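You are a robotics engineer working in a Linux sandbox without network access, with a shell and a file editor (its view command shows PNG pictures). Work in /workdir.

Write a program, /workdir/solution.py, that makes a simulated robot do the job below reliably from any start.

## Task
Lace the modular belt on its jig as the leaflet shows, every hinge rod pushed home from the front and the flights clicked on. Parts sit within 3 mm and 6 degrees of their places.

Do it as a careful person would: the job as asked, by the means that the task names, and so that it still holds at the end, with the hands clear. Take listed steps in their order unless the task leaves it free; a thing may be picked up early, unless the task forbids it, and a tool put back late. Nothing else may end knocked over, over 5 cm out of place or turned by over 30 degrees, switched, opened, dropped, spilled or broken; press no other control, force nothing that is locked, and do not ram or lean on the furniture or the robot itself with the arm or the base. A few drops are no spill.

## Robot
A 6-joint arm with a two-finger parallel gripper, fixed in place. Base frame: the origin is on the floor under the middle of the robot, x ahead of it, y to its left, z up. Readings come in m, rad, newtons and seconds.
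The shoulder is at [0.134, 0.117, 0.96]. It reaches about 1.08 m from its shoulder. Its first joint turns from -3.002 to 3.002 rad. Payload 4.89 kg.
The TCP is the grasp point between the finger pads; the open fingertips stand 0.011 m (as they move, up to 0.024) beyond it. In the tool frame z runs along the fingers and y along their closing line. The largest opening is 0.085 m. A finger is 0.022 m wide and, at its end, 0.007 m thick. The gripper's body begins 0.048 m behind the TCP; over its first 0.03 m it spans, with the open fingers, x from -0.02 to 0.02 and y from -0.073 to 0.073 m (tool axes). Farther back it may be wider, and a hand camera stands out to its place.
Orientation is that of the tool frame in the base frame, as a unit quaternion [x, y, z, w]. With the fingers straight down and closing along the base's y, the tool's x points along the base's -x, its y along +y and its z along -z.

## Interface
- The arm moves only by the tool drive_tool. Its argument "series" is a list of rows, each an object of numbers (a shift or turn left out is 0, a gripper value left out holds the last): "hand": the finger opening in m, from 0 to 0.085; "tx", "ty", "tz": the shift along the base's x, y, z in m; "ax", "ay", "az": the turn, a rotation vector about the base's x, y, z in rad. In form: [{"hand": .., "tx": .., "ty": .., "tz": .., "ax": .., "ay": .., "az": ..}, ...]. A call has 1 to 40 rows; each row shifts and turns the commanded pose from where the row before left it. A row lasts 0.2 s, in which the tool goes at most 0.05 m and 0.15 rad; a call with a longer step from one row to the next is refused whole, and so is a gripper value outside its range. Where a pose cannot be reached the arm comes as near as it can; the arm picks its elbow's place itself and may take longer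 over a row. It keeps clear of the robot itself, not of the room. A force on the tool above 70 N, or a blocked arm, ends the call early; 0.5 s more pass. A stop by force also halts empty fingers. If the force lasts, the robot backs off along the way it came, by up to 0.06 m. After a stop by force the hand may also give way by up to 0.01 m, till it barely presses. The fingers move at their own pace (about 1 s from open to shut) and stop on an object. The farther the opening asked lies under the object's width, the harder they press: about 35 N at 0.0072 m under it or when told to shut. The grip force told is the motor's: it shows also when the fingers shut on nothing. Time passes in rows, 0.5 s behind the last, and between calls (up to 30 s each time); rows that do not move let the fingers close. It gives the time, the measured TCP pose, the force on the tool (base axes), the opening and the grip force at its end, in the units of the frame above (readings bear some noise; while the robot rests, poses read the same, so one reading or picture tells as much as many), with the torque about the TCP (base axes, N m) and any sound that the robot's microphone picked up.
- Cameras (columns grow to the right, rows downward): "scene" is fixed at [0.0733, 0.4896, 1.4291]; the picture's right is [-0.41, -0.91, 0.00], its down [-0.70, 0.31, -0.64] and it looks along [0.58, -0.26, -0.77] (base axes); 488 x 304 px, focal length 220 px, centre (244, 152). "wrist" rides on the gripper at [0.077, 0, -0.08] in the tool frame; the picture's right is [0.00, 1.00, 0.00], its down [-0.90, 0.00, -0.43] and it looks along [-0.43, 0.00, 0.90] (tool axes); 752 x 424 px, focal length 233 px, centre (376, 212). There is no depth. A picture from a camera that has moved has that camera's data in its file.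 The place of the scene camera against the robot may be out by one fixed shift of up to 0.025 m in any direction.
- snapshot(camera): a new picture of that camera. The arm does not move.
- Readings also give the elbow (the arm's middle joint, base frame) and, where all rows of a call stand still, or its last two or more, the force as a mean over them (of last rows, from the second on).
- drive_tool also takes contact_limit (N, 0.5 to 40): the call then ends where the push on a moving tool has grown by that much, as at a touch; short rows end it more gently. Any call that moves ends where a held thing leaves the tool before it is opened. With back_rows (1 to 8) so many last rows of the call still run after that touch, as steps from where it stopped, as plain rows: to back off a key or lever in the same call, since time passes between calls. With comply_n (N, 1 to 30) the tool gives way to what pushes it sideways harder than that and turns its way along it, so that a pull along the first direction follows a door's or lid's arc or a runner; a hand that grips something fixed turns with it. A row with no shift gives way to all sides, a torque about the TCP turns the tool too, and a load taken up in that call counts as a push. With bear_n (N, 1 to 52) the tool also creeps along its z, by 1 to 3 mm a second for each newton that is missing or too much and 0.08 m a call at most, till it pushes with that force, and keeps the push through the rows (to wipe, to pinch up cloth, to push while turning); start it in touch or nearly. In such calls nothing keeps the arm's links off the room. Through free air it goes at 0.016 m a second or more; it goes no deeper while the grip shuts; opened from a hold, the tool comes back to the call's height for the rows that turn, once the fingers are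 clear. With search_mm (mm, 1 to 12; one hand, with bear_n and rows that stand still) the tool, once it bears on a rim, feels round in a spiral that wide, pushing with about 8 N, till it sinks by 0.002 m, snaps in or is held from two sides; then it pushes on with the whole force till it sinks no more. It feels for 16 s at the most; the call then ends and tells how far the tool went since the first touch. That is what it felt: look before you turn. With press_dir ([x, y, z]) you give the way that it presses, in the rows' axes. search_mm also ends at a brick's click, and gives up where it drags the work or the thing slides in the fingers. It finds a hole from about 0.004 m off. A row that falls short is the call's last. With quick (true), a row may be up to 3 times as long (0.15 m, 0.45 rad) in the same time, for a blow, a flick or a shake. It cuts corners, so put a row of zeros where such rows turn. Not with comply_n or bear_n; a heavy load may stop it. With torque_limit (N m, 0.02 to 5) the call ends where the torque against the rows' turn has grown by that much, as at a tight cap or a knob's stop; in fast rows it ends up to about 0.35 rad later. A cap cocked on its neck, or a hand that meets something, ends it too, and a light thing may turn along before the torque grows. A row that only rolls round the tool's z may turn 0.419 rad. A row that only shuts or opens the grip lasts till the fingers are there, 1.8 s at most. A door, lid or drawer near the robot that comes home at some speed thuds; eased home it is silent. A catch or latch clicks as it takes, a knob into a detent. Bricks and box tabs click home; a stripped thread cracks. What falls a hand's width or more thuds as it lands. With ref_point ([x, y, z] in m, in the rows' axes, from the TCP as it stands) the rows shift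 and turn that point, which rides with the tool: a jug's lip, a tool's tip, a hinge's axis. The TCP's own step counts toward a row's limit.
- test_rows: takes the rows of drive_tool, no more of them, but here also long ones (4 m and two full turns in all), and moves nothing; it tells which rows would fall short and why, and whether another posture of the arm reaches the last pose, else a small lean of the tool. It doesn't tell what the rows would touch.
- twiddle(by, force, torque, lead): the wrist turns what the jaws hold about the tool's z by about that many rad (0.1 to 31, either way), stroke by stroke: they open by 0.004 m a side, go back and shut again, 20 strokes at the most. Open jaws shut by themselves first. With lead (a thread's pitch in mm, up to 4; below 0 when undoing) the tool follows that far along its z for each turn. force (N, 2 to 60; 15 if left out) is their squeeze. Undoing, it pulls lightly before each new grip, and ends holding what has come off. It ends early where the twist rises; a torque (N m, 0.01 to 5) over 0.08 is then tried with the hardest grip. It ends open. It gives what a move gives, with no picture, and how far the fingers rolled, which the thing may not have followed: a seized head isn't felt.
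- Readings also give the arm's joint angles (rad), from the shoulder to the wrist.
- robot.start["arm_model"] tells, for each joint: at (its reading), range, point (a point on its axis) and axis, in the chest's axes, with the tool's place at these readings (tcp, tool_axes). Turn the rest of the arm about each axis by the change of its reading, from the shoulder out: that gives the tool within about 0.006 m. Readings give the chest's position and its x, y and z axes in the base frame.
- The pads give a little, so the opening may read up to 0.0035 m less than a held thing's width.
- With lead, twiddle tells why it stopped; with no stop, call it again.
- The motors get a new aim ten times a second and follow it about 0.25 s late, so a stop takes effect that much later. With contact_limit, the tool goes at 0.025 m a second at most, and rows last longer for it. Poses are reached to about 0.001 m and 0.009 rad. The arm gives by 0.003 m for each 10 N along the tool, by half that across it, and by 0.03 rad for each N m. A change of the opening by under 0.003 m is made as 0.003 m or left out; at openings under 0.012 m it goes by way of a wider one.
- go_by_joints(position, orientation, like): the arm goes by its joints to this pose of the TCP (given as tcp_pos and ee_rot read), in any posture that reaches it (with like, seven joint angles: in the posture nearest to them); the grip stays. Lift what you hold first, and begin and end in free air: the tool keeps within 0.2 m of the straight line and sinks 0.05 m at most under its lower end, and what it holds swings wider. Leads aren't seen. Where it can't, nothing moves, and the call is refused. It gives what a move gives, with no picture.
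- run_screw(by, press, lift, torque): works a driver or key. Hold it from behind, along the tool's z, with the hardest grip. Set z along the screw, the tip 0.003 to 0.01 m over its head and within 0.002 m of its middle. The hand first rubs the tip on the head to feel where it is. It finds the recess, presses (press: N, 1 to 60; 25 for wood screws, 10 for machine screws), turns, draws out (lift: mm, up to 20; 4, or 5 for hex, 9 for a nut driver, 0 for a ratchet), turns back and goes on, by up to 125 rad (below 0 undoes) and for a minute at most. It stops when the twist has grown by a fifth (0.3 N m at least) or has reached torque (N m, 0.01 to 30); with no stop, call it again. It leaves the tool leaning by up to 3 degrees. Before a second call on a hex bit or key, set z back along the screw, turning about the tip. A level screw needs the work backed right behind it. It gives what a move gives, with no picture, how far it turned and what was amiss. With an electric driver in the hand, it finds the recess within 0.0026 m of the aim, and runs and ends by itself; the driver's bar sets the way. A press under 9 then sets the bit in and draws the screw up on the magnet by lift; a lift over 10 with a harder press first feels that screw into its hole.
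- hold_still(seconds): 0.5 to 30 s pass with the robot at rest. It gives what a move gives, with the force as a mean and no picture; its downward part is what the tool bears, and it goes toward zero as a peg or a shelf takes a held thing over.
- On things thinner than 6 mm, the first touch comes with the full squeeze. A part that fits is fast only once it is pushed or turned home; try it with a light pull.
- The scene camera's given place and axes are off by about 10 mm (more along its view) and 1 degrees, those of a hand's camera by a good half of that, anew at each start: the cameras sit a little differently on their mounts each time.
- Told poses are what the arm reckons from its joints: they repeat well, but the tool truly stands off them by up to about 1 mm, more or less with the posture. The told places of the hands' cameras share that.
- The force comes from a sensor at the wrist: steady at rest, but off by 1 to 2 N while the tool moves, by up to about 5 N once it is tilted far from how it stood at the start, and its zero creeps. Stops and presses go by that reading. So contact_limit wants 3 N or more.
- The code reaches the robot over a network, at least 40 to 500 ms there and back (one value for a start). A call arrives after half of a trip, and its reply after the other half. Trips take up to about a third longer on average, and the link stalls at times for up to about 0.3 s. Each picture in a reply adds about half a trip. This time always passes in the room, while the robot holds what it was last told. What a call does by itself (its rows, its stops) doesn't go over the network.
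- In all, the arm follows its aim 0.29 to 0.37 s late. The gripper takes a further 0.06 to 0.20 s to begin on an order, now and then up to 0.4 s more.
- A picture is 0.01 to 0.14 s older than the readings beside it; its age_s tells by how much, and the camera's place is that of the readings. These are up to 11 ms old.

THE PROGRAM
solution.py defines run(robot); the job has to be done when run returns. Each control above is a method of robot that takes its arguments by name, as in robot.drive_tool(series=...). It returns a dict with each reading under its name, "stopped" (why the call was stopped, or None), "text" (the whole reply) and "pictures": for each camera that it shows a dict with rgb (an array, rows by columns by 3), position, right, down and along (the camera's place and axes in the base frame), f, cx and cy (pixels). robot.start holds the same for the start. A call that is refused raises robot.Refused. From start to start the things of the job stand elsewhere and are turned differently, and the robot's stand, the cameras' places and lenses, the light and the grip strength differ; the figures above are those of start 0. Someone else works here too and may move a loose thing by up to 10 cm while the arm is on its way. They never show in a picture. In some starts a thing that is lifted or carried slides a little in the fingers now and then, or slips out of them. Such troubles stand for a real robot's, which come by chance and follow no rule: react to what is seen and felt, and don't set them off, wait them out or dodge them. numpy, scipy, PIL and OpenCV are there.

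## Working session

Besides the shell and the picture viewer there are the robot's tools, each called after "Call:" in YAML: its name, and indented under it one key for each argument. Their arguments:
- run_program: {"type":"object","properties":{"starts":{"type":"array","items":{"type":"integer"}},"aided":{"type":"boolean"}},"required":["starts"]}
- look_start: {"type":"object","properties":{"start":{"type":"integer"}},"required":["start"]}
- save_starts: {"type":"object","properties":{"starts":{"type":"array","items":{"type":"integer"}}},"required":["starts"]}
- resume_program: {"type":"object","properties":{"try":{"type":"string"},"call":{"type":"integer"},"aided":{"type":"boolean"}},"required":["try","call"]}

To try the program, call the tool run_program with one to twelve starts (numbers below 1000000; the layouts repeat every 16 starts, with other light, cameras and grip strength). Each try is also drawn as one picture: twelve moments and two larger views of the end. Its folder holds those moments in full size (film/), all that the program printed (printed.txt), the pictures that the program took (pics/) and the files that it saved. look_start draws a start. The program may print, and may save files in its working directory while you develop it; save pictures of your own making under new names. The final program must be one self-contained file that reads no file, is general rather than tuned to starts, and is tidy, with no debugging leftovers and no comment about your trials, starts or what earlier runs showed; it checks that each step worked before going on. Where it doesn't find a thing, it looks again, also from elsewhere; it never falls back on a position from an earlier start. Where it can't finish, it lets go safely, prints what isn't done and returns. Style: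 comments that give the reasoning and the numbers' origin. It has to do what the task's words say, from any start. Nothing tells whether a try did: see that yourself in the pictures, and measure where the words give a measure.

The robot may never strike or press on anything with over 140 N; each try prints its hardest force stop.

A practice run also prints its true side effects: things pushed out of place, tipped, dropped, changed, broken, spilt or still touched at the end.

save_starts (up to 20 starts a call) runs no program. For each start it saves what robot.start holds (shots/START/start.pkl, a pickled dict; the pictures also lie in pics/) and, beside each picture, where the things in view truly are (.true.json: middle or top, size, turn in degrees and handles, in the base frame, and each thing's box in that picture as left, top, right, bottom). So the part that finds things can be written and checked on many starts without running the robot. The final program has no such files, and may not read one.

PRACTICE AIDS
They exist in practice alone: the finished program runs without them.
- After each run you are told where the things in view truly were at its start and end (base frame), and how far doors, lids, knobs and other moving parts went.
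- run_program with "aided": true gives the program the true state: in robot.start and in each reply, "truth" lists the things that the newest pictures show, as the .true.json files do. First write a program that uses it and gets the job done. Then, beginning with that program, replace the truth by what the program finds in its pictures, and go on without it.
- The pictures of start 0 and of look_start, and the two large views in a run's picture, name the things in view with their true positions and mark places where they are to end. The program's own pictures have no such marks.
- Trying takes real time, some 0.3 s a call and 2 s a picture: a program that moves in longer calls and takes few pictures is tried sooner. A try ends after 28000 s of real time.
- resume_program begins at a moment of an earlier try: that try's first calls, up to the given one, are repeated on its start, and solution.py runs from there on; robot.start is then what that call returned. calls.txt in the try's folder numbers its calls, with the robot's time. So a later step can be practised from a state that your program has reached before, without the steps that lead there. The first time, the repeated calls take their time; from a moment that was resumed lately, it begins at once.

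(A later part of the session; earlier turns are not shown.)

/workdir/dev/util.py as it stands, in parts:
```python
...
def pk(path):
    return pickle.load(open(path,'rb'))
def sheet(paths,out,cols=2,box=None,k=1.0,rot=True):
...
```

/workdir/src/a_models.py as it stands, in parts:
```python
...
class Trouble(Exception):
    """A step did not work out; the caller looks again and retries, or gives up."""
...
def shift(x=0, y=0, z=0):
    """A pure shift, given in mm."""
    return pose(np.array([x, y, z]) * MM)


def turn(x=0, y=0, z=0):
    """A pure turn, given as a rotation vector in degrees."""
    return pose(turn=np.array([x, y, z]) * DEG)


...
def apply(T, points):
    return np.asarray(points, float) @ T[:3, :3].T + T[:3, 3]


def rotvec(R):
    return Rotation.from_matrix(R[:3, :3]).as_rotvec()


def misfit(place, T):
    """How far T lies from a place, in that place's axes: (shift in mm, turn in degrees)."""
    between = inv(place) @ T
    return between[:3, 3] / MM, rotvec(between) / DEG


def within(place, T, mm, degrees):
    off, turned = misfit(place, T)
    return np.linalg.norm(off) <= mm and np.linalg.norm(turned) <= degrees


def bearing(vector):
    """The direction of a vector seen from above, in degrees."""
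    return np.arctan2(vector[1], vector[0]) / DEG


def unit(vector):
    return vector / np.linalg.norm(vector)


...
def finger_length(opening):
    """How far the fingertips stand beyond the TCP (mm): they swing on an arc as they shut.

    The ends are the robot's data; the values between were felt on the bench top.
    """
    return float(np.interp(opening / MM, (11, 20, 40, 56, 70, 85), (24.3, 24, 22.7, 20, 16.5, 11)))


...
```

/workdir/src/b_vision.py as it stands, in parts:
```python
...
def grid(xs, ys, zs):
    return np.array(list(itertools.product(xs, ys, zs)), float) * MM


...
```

View /tmp/maps.png

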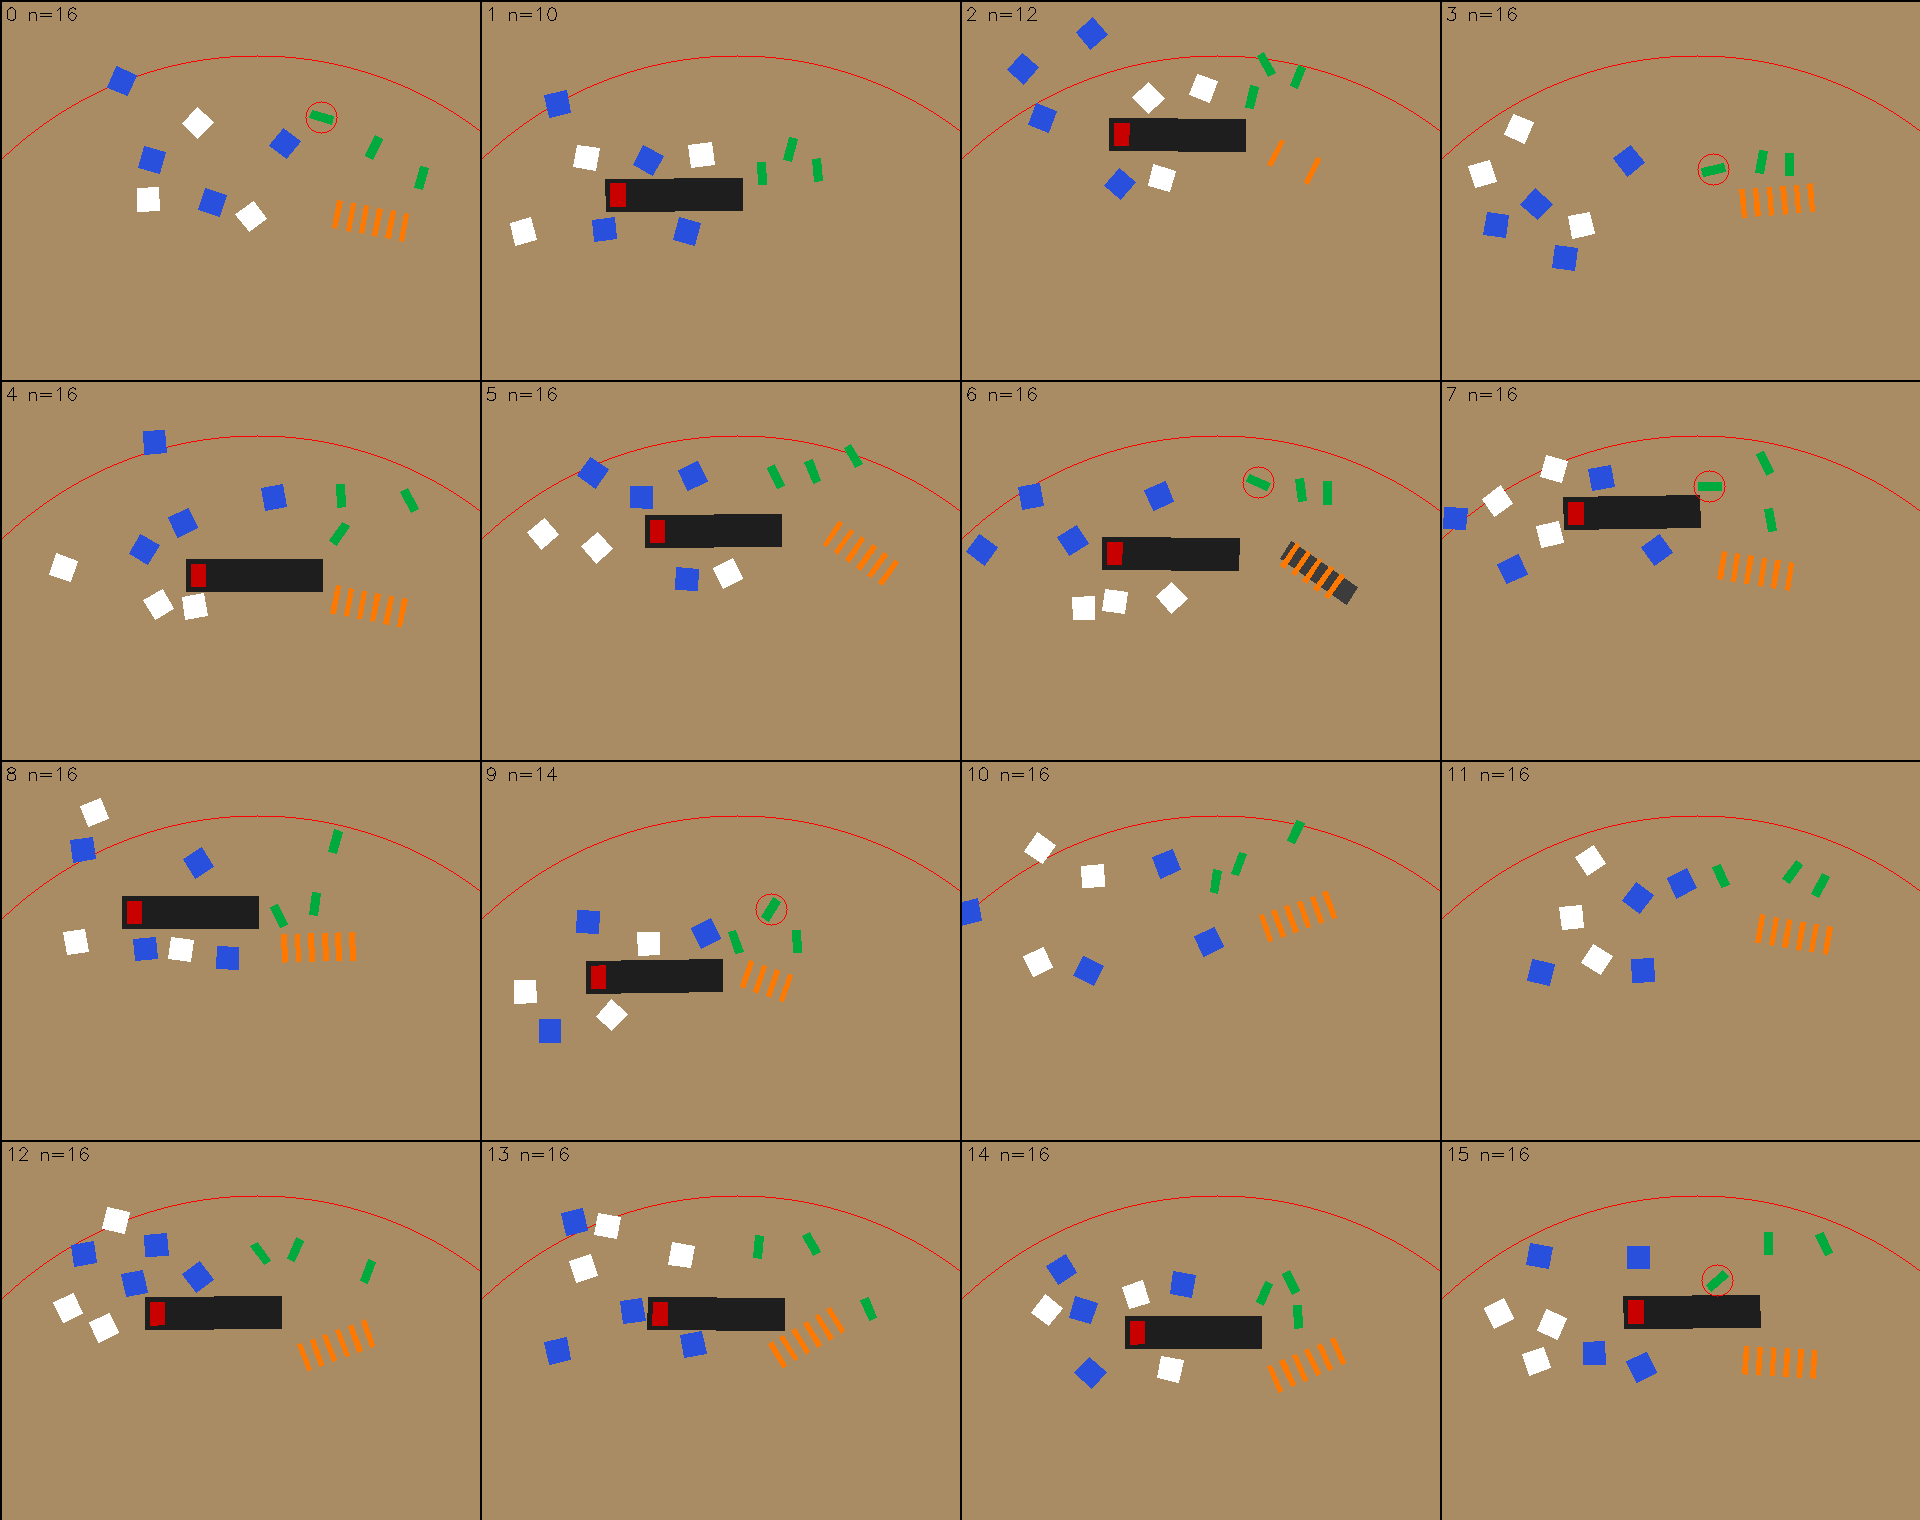

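```bash
cd /workdir && ls runs/005_start0/film runs/004_start0/film && python3 - <<'E'
import sys; sys.path.insert(0,'dev')
from util import *
import glob
fs=sorted(glob.glob('runs/005_start0/film/*.png')+glob.glob('runs/005_start0/film/*.jpg')); print([Image.open(f).size for f in fs])
for s in range(16): 
    st=pk(f'shots/{s}/start.pkl'); print(st['chest position'],end=' ')
E
cat runs/005_start0/calls.txt | head -20; cat runs/005_start0/printed.txt | head -40
```

```text
runs/004_start0/film:
00_0s.png
01_17s.png
02_40s.png
03_58s.png
04_74s.png
05_90s.png
06_121s.png
07_146s.png
08_178s.png
09_210s.png
10_263s.png
11_296s.png

runs/005_start0/film:
00_0s.png
01_11s.png
02_16s.png
03_27s.png
04_38s.png
05_45s.png
06_58s.png
07_64s.png
08_75s.png
09_86s.png
10_92s.png
11_101s.png
[(640, 400), (640, 400), (640, 400), (640, 400), (640, 400), (640, 400), (640, 400), (640, 400), (640, 400), (640, 400), (640, 400), (640, 400)]
[-0.0001, -0.0001, 0.9599] [0.0001, 0.0001, 0.9599] [-0.0, -0.0, 0.9601] [0.0, 0.0001, 0.96] [0.0001, 0.0, 0.9599] [-0.0001, 0.0, 0.9599] [-0.0, 0.0001, 0.9599] [-0.0, -0.0, 0.9601] [-0.0, -0.0001, 0.9601] [0.0, -0.0, 0.9598] [-0.0002, -0.0, 0.9601] [-0.0, 0.0002, 0.96] [0.0, -0.0002, 0.96] [-0.0001, -0.0, 0.9601] [0.0001, 0.0, 0.9598] [0.0, 0.0, 0.96] 1 3.1 s drive_tool
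2 4.2 s drive_tool
3 5.3 s drive_tool
4 6.4 s drive_tool
5 7.5 s drive_tool
6 8.6 s drive_tool
7 9.6 s drive_tool
8 10.7 s drive_tool
9 11.8 s drive_tool
10 12.9 s drive_tool
11 14.0 s drive_tool
12 15.1 s drive_tool
13 16.1 s drive_tool
14 17.2 s drive_tool
15 18.3 s drive_tool
16 19.4 s drive_tool
17 20.5 s drive_tool
18 21.6 s drive_tool
19 22.7 s drive_tool
20 23.8 s drive_tool
go [0.5 0.3 0.9] err mm [-0.2  0.5  0.4] deg [-0.09  0.21  0.03] F [0.6, 0.1, -0.4] t 3.1 pics []
(0, 0, 0) [ 0.  -0.1  0.1] [ 0.19 -0.17  0.11]
(0, 0, 0) [ 0.1 -0.1  0. ] [ 0.19 -0.17  0.11]
(0.3, 0, 0) [ 0.5 -0.6  0.1] [ 0.19 -0.17  0.11]
(0.3, 0, 0) [ 0.2 -0.6  0.1] [ 0.19 -0.17  0.11]
(0.3, 0, 0) [-0.2 -0.6  0.1] [ 0.19 -0.17  0.11]
(0.3, 0, 0) [-0.5 -0.6  0.1] [ 0.19 -0.17  0.11]
(-0.3, 0, 0) [-0.1 -0.6  0.1] [ 0.19 -0.17  0.11]
(-0.3, 0, 0) [ 0.1 -0.6  0.1] [ 0.19 -0.17  0.11]
(-0.3, 0, 0) [ 0.5 -0.6  0.1] [ 0.19 -0.17  0.11]
(-0.3, 0, 0) [ 0.7 -0.6  0.1] [ 0.19 -0.17  0.11]
(0, 0, 0.3) [ 0.7 -0.6 -0.2] [ 0.19 -0.17  0.11]
(0, 0, 0.3) [ 0.8 -0.6 -0.5] [ 0.19 -0.17  0.11]
(0, 0, 0.3) [ 0.1  0.  -0.1] [ 0.19 -0.17  0.11]
(0, 0, -0.3) [ 0.4 -0.1  0.1] [ 0.19 -0.17  0.11]
(0, 0, -0.3) [ 0.1 -0.2 -0.5] [ 0.19 -0.17  0.11]
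(0, 0, -0.3) [ 0.1 -0.2  0.2] [ 0.19 -0.17  0.11]
(0, 2, 0) [ 0.  -0.2  0.2] [ 0.19 -0.17  0.11]
(0, -2, 0) [ 0.2 -0.3  0. ] [ 0.19 -0.17  0.11]
(0, 20, 0) [-0.3 -0.6  0.1] [ 0.04 -0.11  0.11]
(0, -20, 0) [0.1 0.1 0.1] [ 0.19 -0.17  0.11]
(0, 0, 20) [-0.3 -0.7  0. ] [ 0.19 -0.17  0.11]
(0, 0, -20) [-0.3 -0.5  0.3] [ 0.04 -0.11  0.11]
(30, 0, 0) [ 0.6 -0.3 -0.1] [ 0.04 -0.11  0.11]
(-30, 0, 0) [ 0.2 -0.4 -0.5] [ 0.09 -0.21  0.11]
(0, 0, 0) [ 0.2 -0.3 -0.4] [ 0.19 -0.17  0.11]
az 0.1 [ 0.2 -0.3 -0.4] [ 0.19 -0.17  0.01]
az 0.1 [ 0.2 -0.3 -0.4] [ 0.19 -0.17 -0.09]
az 0.1 [ 0.2 -0.3 -0.4] [ 0.19 -0.17 -0.19]
az -0.1 [ 0.2 -0.3 -0.4] [ 0.19 -0.17 -0.09]
az -0.1 [ 0.2 -0.3 -0.4] [ 0.19 -0.17  0.01]
az -0.1 [ 0.2 -0.3 -0.4] [ 0.19 -0.17  0.11]
az 1 [ 0.2 -0.3 -0.4] [ 0.2  -0.17  0.13]
az -1 [ 0.2 -0.3 -0.4] [ 0.19 -0.17  0.15]
az 5 [ 0.2 -0.3 -0.4] [ 0.2  -0.16 -0.23]
az -5 [ 0.2 -0.3 -0.4] [ 0.19 -0.17 -0.  ]
go [0.604 0.446 0.843] err mm [ 0.  -0.1 -1. ] deg [-0.01  0.16 -0.11] F [0.2, 0.2, -0.4] t 45.2 pics []
go [0.604 0.446 0.793] err mm [-0.2 -0.2  0.8] deg [ 0.08  0.09 -0.19] F [0.5, 0.8, 0.2] t 46.5 pics []
go [0.604 0.446 0.793] err mm [ 0.2 -0.4  0. ] deg [0.15 0.17 0.38] F [0.0, 0.4, 0.1] t 47.5 pics []
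go [0.604 0.446 0.763] err mm [0.3 0.4 0.1] deg [-0.07 -0.25 -0.11] F [0.5, 0.2, 0.8] t 49.6 pics []
```

View /workdir/runs/005_start0/film.png

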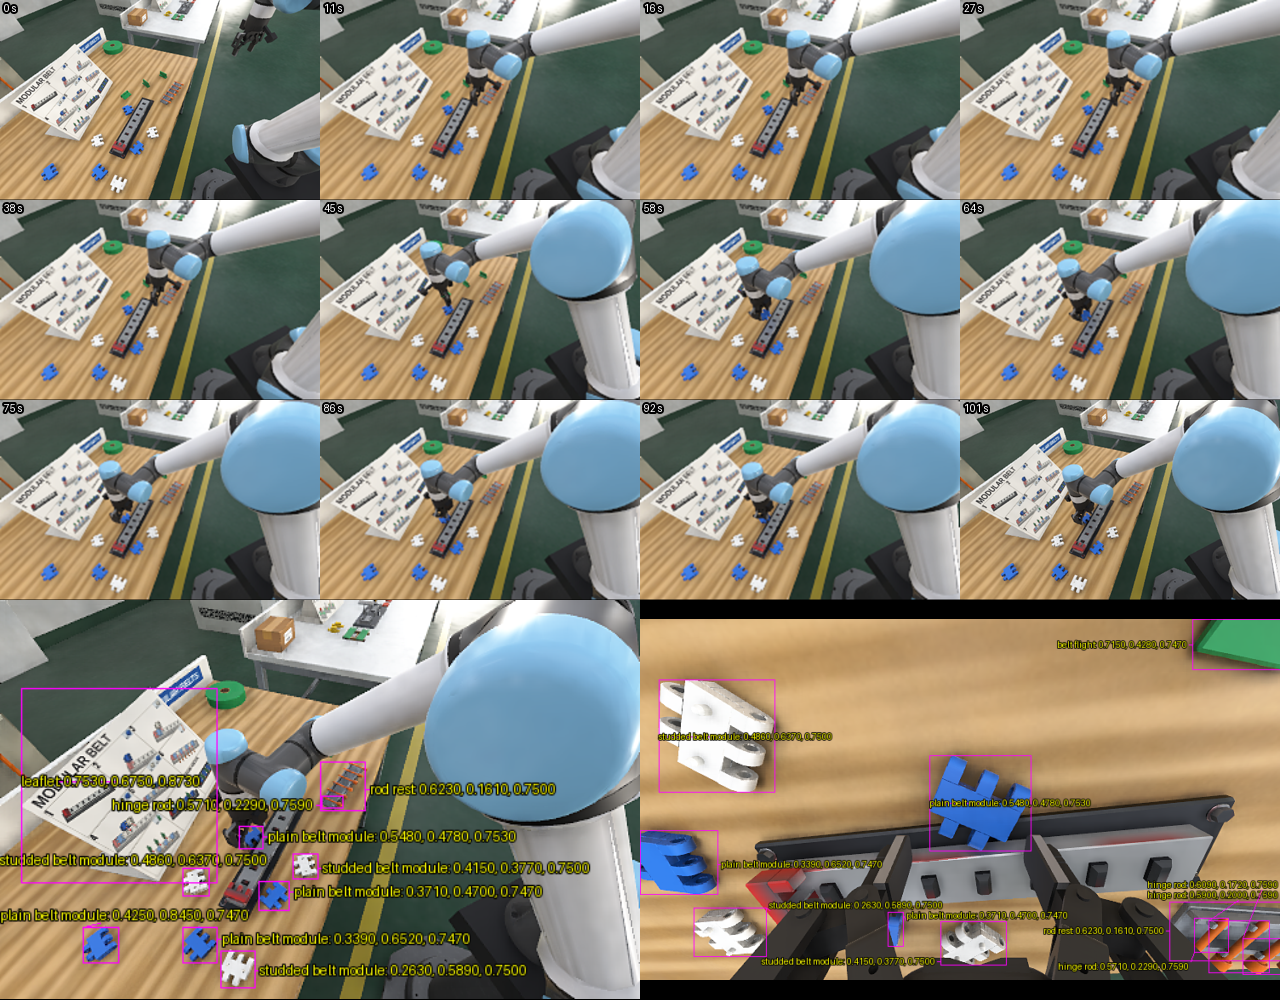

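```bash
cd /workdir && python3 - <<'E'
import sys; sys.path.insert(0,'dev')
from util import *
sheet([f'runs/004_start0/rod_{i}.pkl' for i in range(6)],'/tmp/a.png',2,None,1.2,True)
E
```

```text
(no output)
```

View /tmp/a.png

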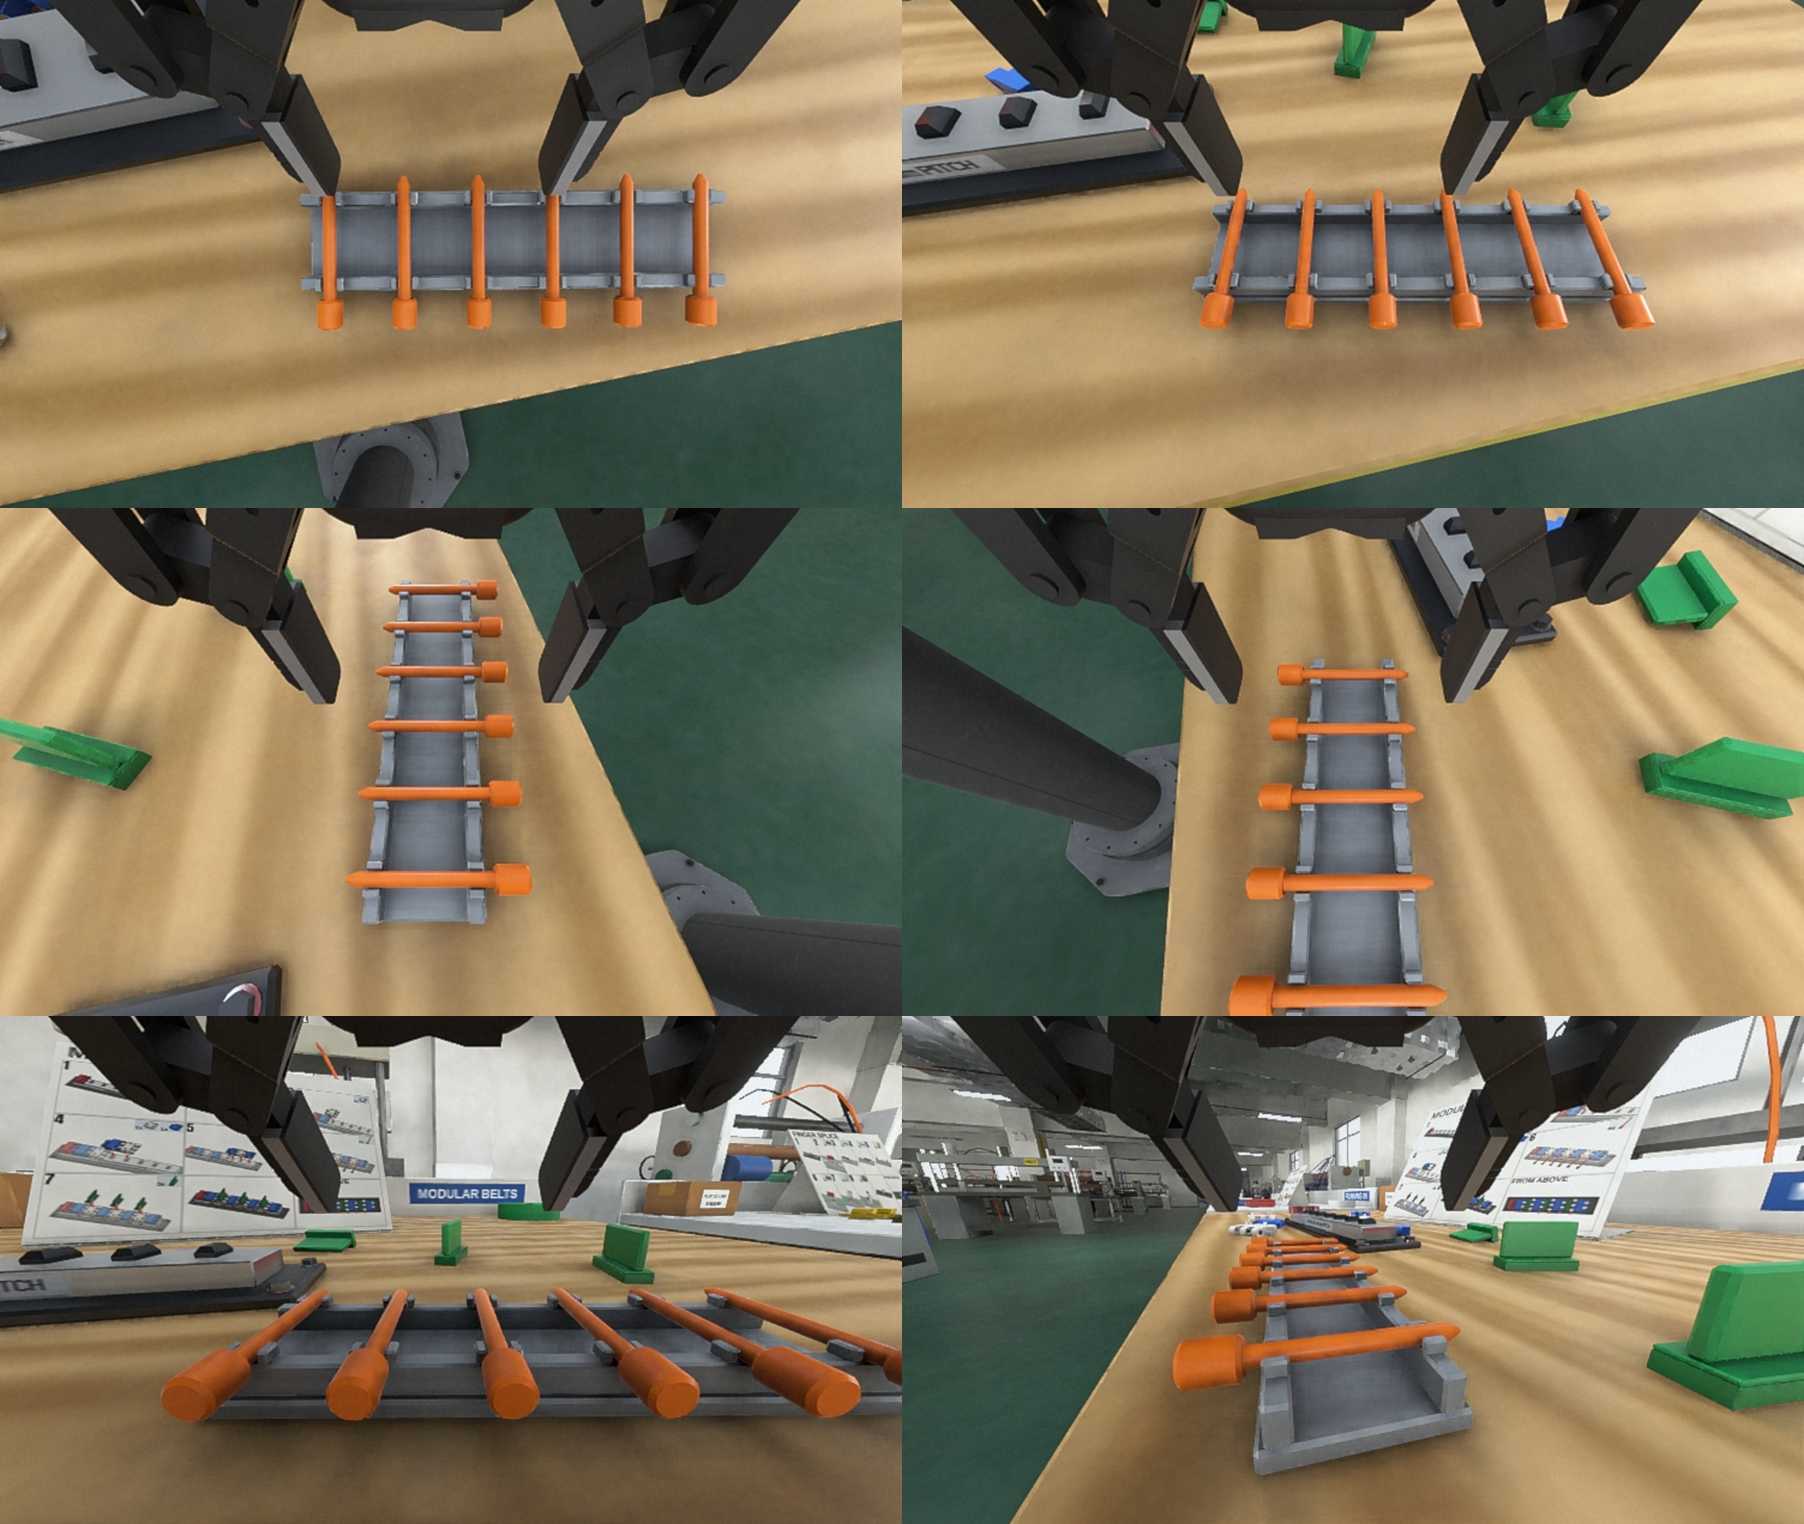

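```bash
cd /workdir && cat > src/c_arm.py <<'E'
# ----------------------------------------------------------------------------------- arm

# The arm's build, read off its joint model: the first joint's axis at shoulder height, the
# upper arm and forearm less a reserve at the elbow, and the wrist's three offsets.
SHOULDER = np.array([0.06, 0, 0.96])
STRETCH, SIDESTEP, WRIST, HAND = 0.811, 0.134, 0.1, 0.242
ROLL_LIMIT = 172 * DEG  # the last joint stops at 175 degrees
WIDE = 85 * MM


def hand_down(position, heading, tilt=0):
    """The tool pointing down, its camera looking toward `heading` (degrees).

    A positive tilt swings the fingers forward and so brings the camera lower.
    """
    return pose(position) @ turn(z=heading) @ turn(y=180 - tilt)


def raised(T, mm):
    return shift(z=mm) @ T


class Posture:
    """How the arm stands, elbow up, when its tool is at T."""

    def __init__(self, T):
        self.tool = T
        along = T[:3, 2]
        wrist = T[:3, 3] - HAND * along
        out = wrist - SHOULDER
        radius = max(np.hypot(*out[:2]), SIDESTEP)
        left = turn(z=bearing(out) - np.arcsin(SIDESTEP / radius) / DEG)[:3, 1]
        axis = unit(np.cross(along, left))
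        self.unrolled = np.stack([-axis, np.cross(axis, along), along], 1)
        self.roll = np.arctan2(*(T[:3, 0] @ self.unrolled)[1::-1])
        self.joints = wrist - np.array([0 * axis, WRIST * axis, WRIST * axis + SIDESTEP * left])
        # Close in, the forearm folds onto the robot; a tool along `left` is a singularity.
        self.possible = (radius > 0.3 and np.linalg.norm(self.joints[2] - SHOULDER) < STRETCH
                         and abs(self.roll) < ROLL_LIMIT and abs(along @ left) < 0.95)

    def balls(self):
        """The wrist's housings and the forearm's end as (x, y, z, radius), drawn generously."""
        forearm = self.joints[2] + 0.1 * unit(SHOULDER - self.joints[2])
        cap = self.joints[0] - 0.02 * self.tool[:3, 2]
        return np.c_[np.vstack([self.joints, forearm, cap]), np.full(5, 0.065)]


def hand_balls(opening):
    """The hand as (x, y, z, radius) in the tool frame.

    The fingers are points on their surface, since they must go within millimetres of things.
    """
    gap, tip = opening / MM / 2, finger_length(opening)
    side = np.vstack([
        np.c_[grid(np.linspace(-11, 11, 6), (gap, gap + 7.5), tip - np.r_[0:40:6]), np.zeros(84)],
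        np.c_[grid((-8, 0, 8), [gap + 13], tip - np.r_[5:40:10]), np.zeros(12)],
        np.array([[0, gap + 16, tip - 48, 18], [0, 55, -60, 24]]) * MM])
    body = [[0, 0, z, 46] for z in (-90, -125, -160, -195)]
    camera = [[82, y, -92, 24] for y in (-30, 0, 30)] + [[50, 0, -105, 24]]
    return np.vstack([side, side * [1, -1, 1, 1], np.array(body + camera) * MM])


def part_balls(shape, T):
    """Points on the edges and faces of the box round a part, at radius zero."""
    points = np.array(list(itertools.product(*np.linspace(shape.low, shape.high, 4).T)))
    return np.c_[apply(T, points), np.zeros(len(points))]


class Obstacles:
    """A level floor and the boxes round the pieces of some solids, given as (shape, pose)."""

    def __init__(self, floor, solids):
        self.floor = floor
        boxes = [(inv(T), piece.min(0), piece.max(0)) for shape, T in solids
                 for piece in shape.pieces]
        self.turns = np.array([back[:3, :3].T for back, _, _ in boxes]).reshape(-1, 3, 3)
        self.shifts = np.array([back[:3, 3] - (low + high) / 2
                                for back, low, high in boxes]).reshape(-1, 1, 3)
        self.halves = np.array([(high - low) / 2 for _, low, high in boxes]).reshape(-1, 1, 3)

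    def gap(self, balls):
        """The least distance (mm) from these balls to any obstacle."""
        beyond = abs(balls[:, :3] @ self.turns + self.shifts) - self.halves
        distances = np.linalg.norm(np.maximum(beyond, 0), axis=2) + np.minimum(beyond.max(2), 0)
        return (np.vstack([distances, balls[:, 2] - self.floor]) - balls[:, 3]).min() / MM

    def room(self, T, balls):
        """The gap left by the wrist and by balls that ride on the tool at T, if T is in reach."""
        posture = Posture(T)
        if not posture.possible:
            return -np.inf
        return self.gap(np.vstack([posture.balls(), np.c_[apply(T, balls[:, :3]), balls[:, 3]]]))


def glide(start, goal):
    """Poses from start to goal, the TCP going straight and the last joint turning evenly.

    The shortest turn of the tool will not do: it often leads through that joint's stop.
    """
    first, last = Posture(start).roll, Posture(goal).roll
    off, _ = misfit(start, goal)
    count = 1 + int(max(np.linalg.norm(off) / 35, abs(last - first) / 0.12,
                        np.linalg.norm(goal[:3, 2] - start[:3, 2]) / 0.12))
    poses = []
    for share in np.arange(1, count) / count:
        T = start + share * (goal - start)
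        T[:3, 2] = unit(T[:3, 2])
        T[:3, :3] = Posture(T).unrolled
        poses.append(T @ pose(turn=(0, 0, first + share * (last - first))))
    return poses + [goal]


def plan_route(start, goal, obstacles, balls, margin=12):
    """The lowest clear way from start to goal, as legs of poses, or None.

    A part that is carried low comes to no harm if it slips out. Where the direct way is
    barred, the route rises, and then also draws in toward the robot, away from the leaflet.
    """
    def via(T, height, inward):
        outward = unit((T[:3, 3] - SHOULDER) * [1, 1, 0])
        return pose((height - T[2, 3]) * UP - inward * MM * outward) @ T

    ends = [obstacles.room(T, balls) for T in (start, goal)]
    if ends[1] < 0:
        return None
    needed = min([margin] + [room - 1 for room in ends if room > -np.inf])
    detours = itertools.product((0, 30, 60, 110, 180), (0, 60, 130, 220))
    for rise, inward in sorted(detours, key=lambda detour: 2 * detour[0] + detour[1]):
        height = max(start[2, 3], goal[2, 3]) + rise * MM
        corners = [start, via(start, height, inward), via(goal, height, inward), goal]
        legs = [glide(a, b) for a, b in zip(corners, corners[1:])]
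        if all(obstacles.room(T, balls) >= needed for leg in legs for T in leg):
            return legs
    return None


def rows_between(start, goal, pace=45):
    """Rows of drive_tool for a straight move, each of at most `pace` mm and 0.14 rad."""
    step = np.r_[goal[:3, 3] - start[:3, 3], rotvec(goal @ inv(start))]
    count = 1 + int(max(np.linalg.norm(step[:3]) / MM / pace, np.linalg.norm(step[3:]) / 0.14))
    return [dict(zip(("tx", "ty", "tz", "ax", "ay", "az"), (step / count).tolist()))] * count


class Arm:
    """The robot's moves, each reckoned from its latest reading."""
    REST = [{"tz": 0.0}] * 2  # two still rows outlast the 0.37 s by which the arm lags

    def __init__(self, robot):
        self.robot = robot
        self.reading = robot.start

    @property
    def pose(self):
        return pose(self.reading["tcp_pos"], Rotation.from_quat(self.reading["ee_rot"]).as_rotvec())

    @property
    def width(self):
        return self.reading["grip_width"]

    @property
    def force(self):
        return np.array(self.reading["force"])

    def drive(self, rows, **options):
        """Runs the rows; False if something stopped them."""
        for first in range(0, len(rows), 40):
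            self.reading = self.robot.drive_tool(series=rows[first:first + 40], **options)
            if self.reading["stopped"]:
                return False
        return True

    def follow(self, legs):
        rows, here = [], self.pose
        for leg in legs:
            for T in leg:
                rows += rows_between(here, T)
                here = T
            rows += self.REST
        if not self.drive(rows) or not within(here, self.pose, 8, 4):
            raise Trouble("the arm was held up on its way")

    def move(self, goal, pace=20):
        if not self.drive(rows_between(self.pose, goal, pace) + self.REST):
            raise Trouble("the arm was held up on its way")

    def trim(self, goal):
        """Takes out what the joints' dead band, about half a millimetre, leaves of a move."""
        for _ in range(3):
            if not within(goal, self.pose, 0.45, 0.4):
                self.move(goal)

    def feel(self, goal, newtons, pace):
        """Moves straight toward the goal; True if a push of so many newtons stopped it."""
        return not self.drive(rows_between(self.pose, goal, pace), contact_limit=newtons)

    def grip(self, opening):
        self.drive([{"hand": float(opening)}] + self.REST)


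E
cat > build.sh <<'E'
#!/bin/sh
# ./build.sh         final program
# ./build.sh X ...   practice program with dev/hook.py and dev/X.py appended
cd /workdir
cat src/[a-z]_*.py > solution.py
if [ -n "$1" ]; then cat dev/hook.py >> solution.py; for f in "$@"; do [ "$f" = hook ] || cat dev/$f.py >> solution.py; done; fi
python3 -m py_compile solution.py && wc -l solution.py
E
chmod +x build.sh
python3 - <<'E'
import sys; sys.path.insert(0,'dev')
from util import *
exec(''.join(open(f'/workdir/src/{n}.py').read() for n in ('a_models','b_vision','c_arm')))
for s in (0,1,7):
    st=pk(f'shots/{s}/start.pkl'); T=pose(st['tcp_pos'],Rotation.from_quat(st['ee_rot']).as_rotvec()); P=Posture(T)
    print(P.roll,st['joint angles'][-1],P.joints-[0,0,.96],np.array(st['arm_model']['point'])[4:],P.possible)
print(hand_down([0,0,0],0,30).round(2))
import glob
for f in sorted(glob.glob('runs/004_start0/*.pkl'))[::6]:
    d=pk(f); T=np.eye(4); T[:3,:3]=d['R']; T[:3,3]=d['tcp']; print(f,round(Posture(T).roll,3),Posture(T).possible)
E
```

```text
-0.5606276374155077 -0.562 [[ 0.47140048 -0.101016    0.33289952]
 [ 0.38681484 -0.04767504  0.332793  ]
 [ 0.31533792 -0.16101987  0.332793  ]] [[ 0.319  -0.1552  0.3329]
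 [ 0.3868 -0.0478  0.3329]
 [ 0.4714 -0.1012  0.233 ]] True
1.4002395731694544 1.4 [[0.033      0.632716   0.34609952]
 [0.01602689 0.53416716 0.34590242]
 [0.1480826  0.51142315 0.34590242]] [[0.1411 0.5129 0.346 ]
 [0.0159 0.5344 0.346 ]
 [0.033  0.6331 0.2461]] True
0.35998389700800404 0.361 [[0.4132     0.276116   0.34609952]
 [0.31960975 0.24089015 0.34602906]
 [0.3668124  0.11547919 0.34602906]] [[0.3643 0.1222 0.346 ]
 [0.3195 0.241  0.346 ]
 [0.4132 0.2764 0.2461]] True
[[-0.87  0.    0.5   0.  ]
 [ 0.    1.    0.    0.  ]
 [-0.5   0.   -0.87  0.  ]
 [ 0.    0.    0.    1.  ]]
runs/004_start0/fing_0.pkl 0.079 True
runs/004_start0/fing_85.pkl 0.079 True
runs/004_start0/jig_10.pkl 1.164 True
runs/004_start0/jig_3.pkl -1.593 True
runs/004_start0/jig_9.pkl 2.499 True
runs/004_start0/mod_1.pkl 0.005 False
runs/004_start0/rod_2.pkl 1.031 True
runs/004_start0/stud_2.pkl 0.152 True
```

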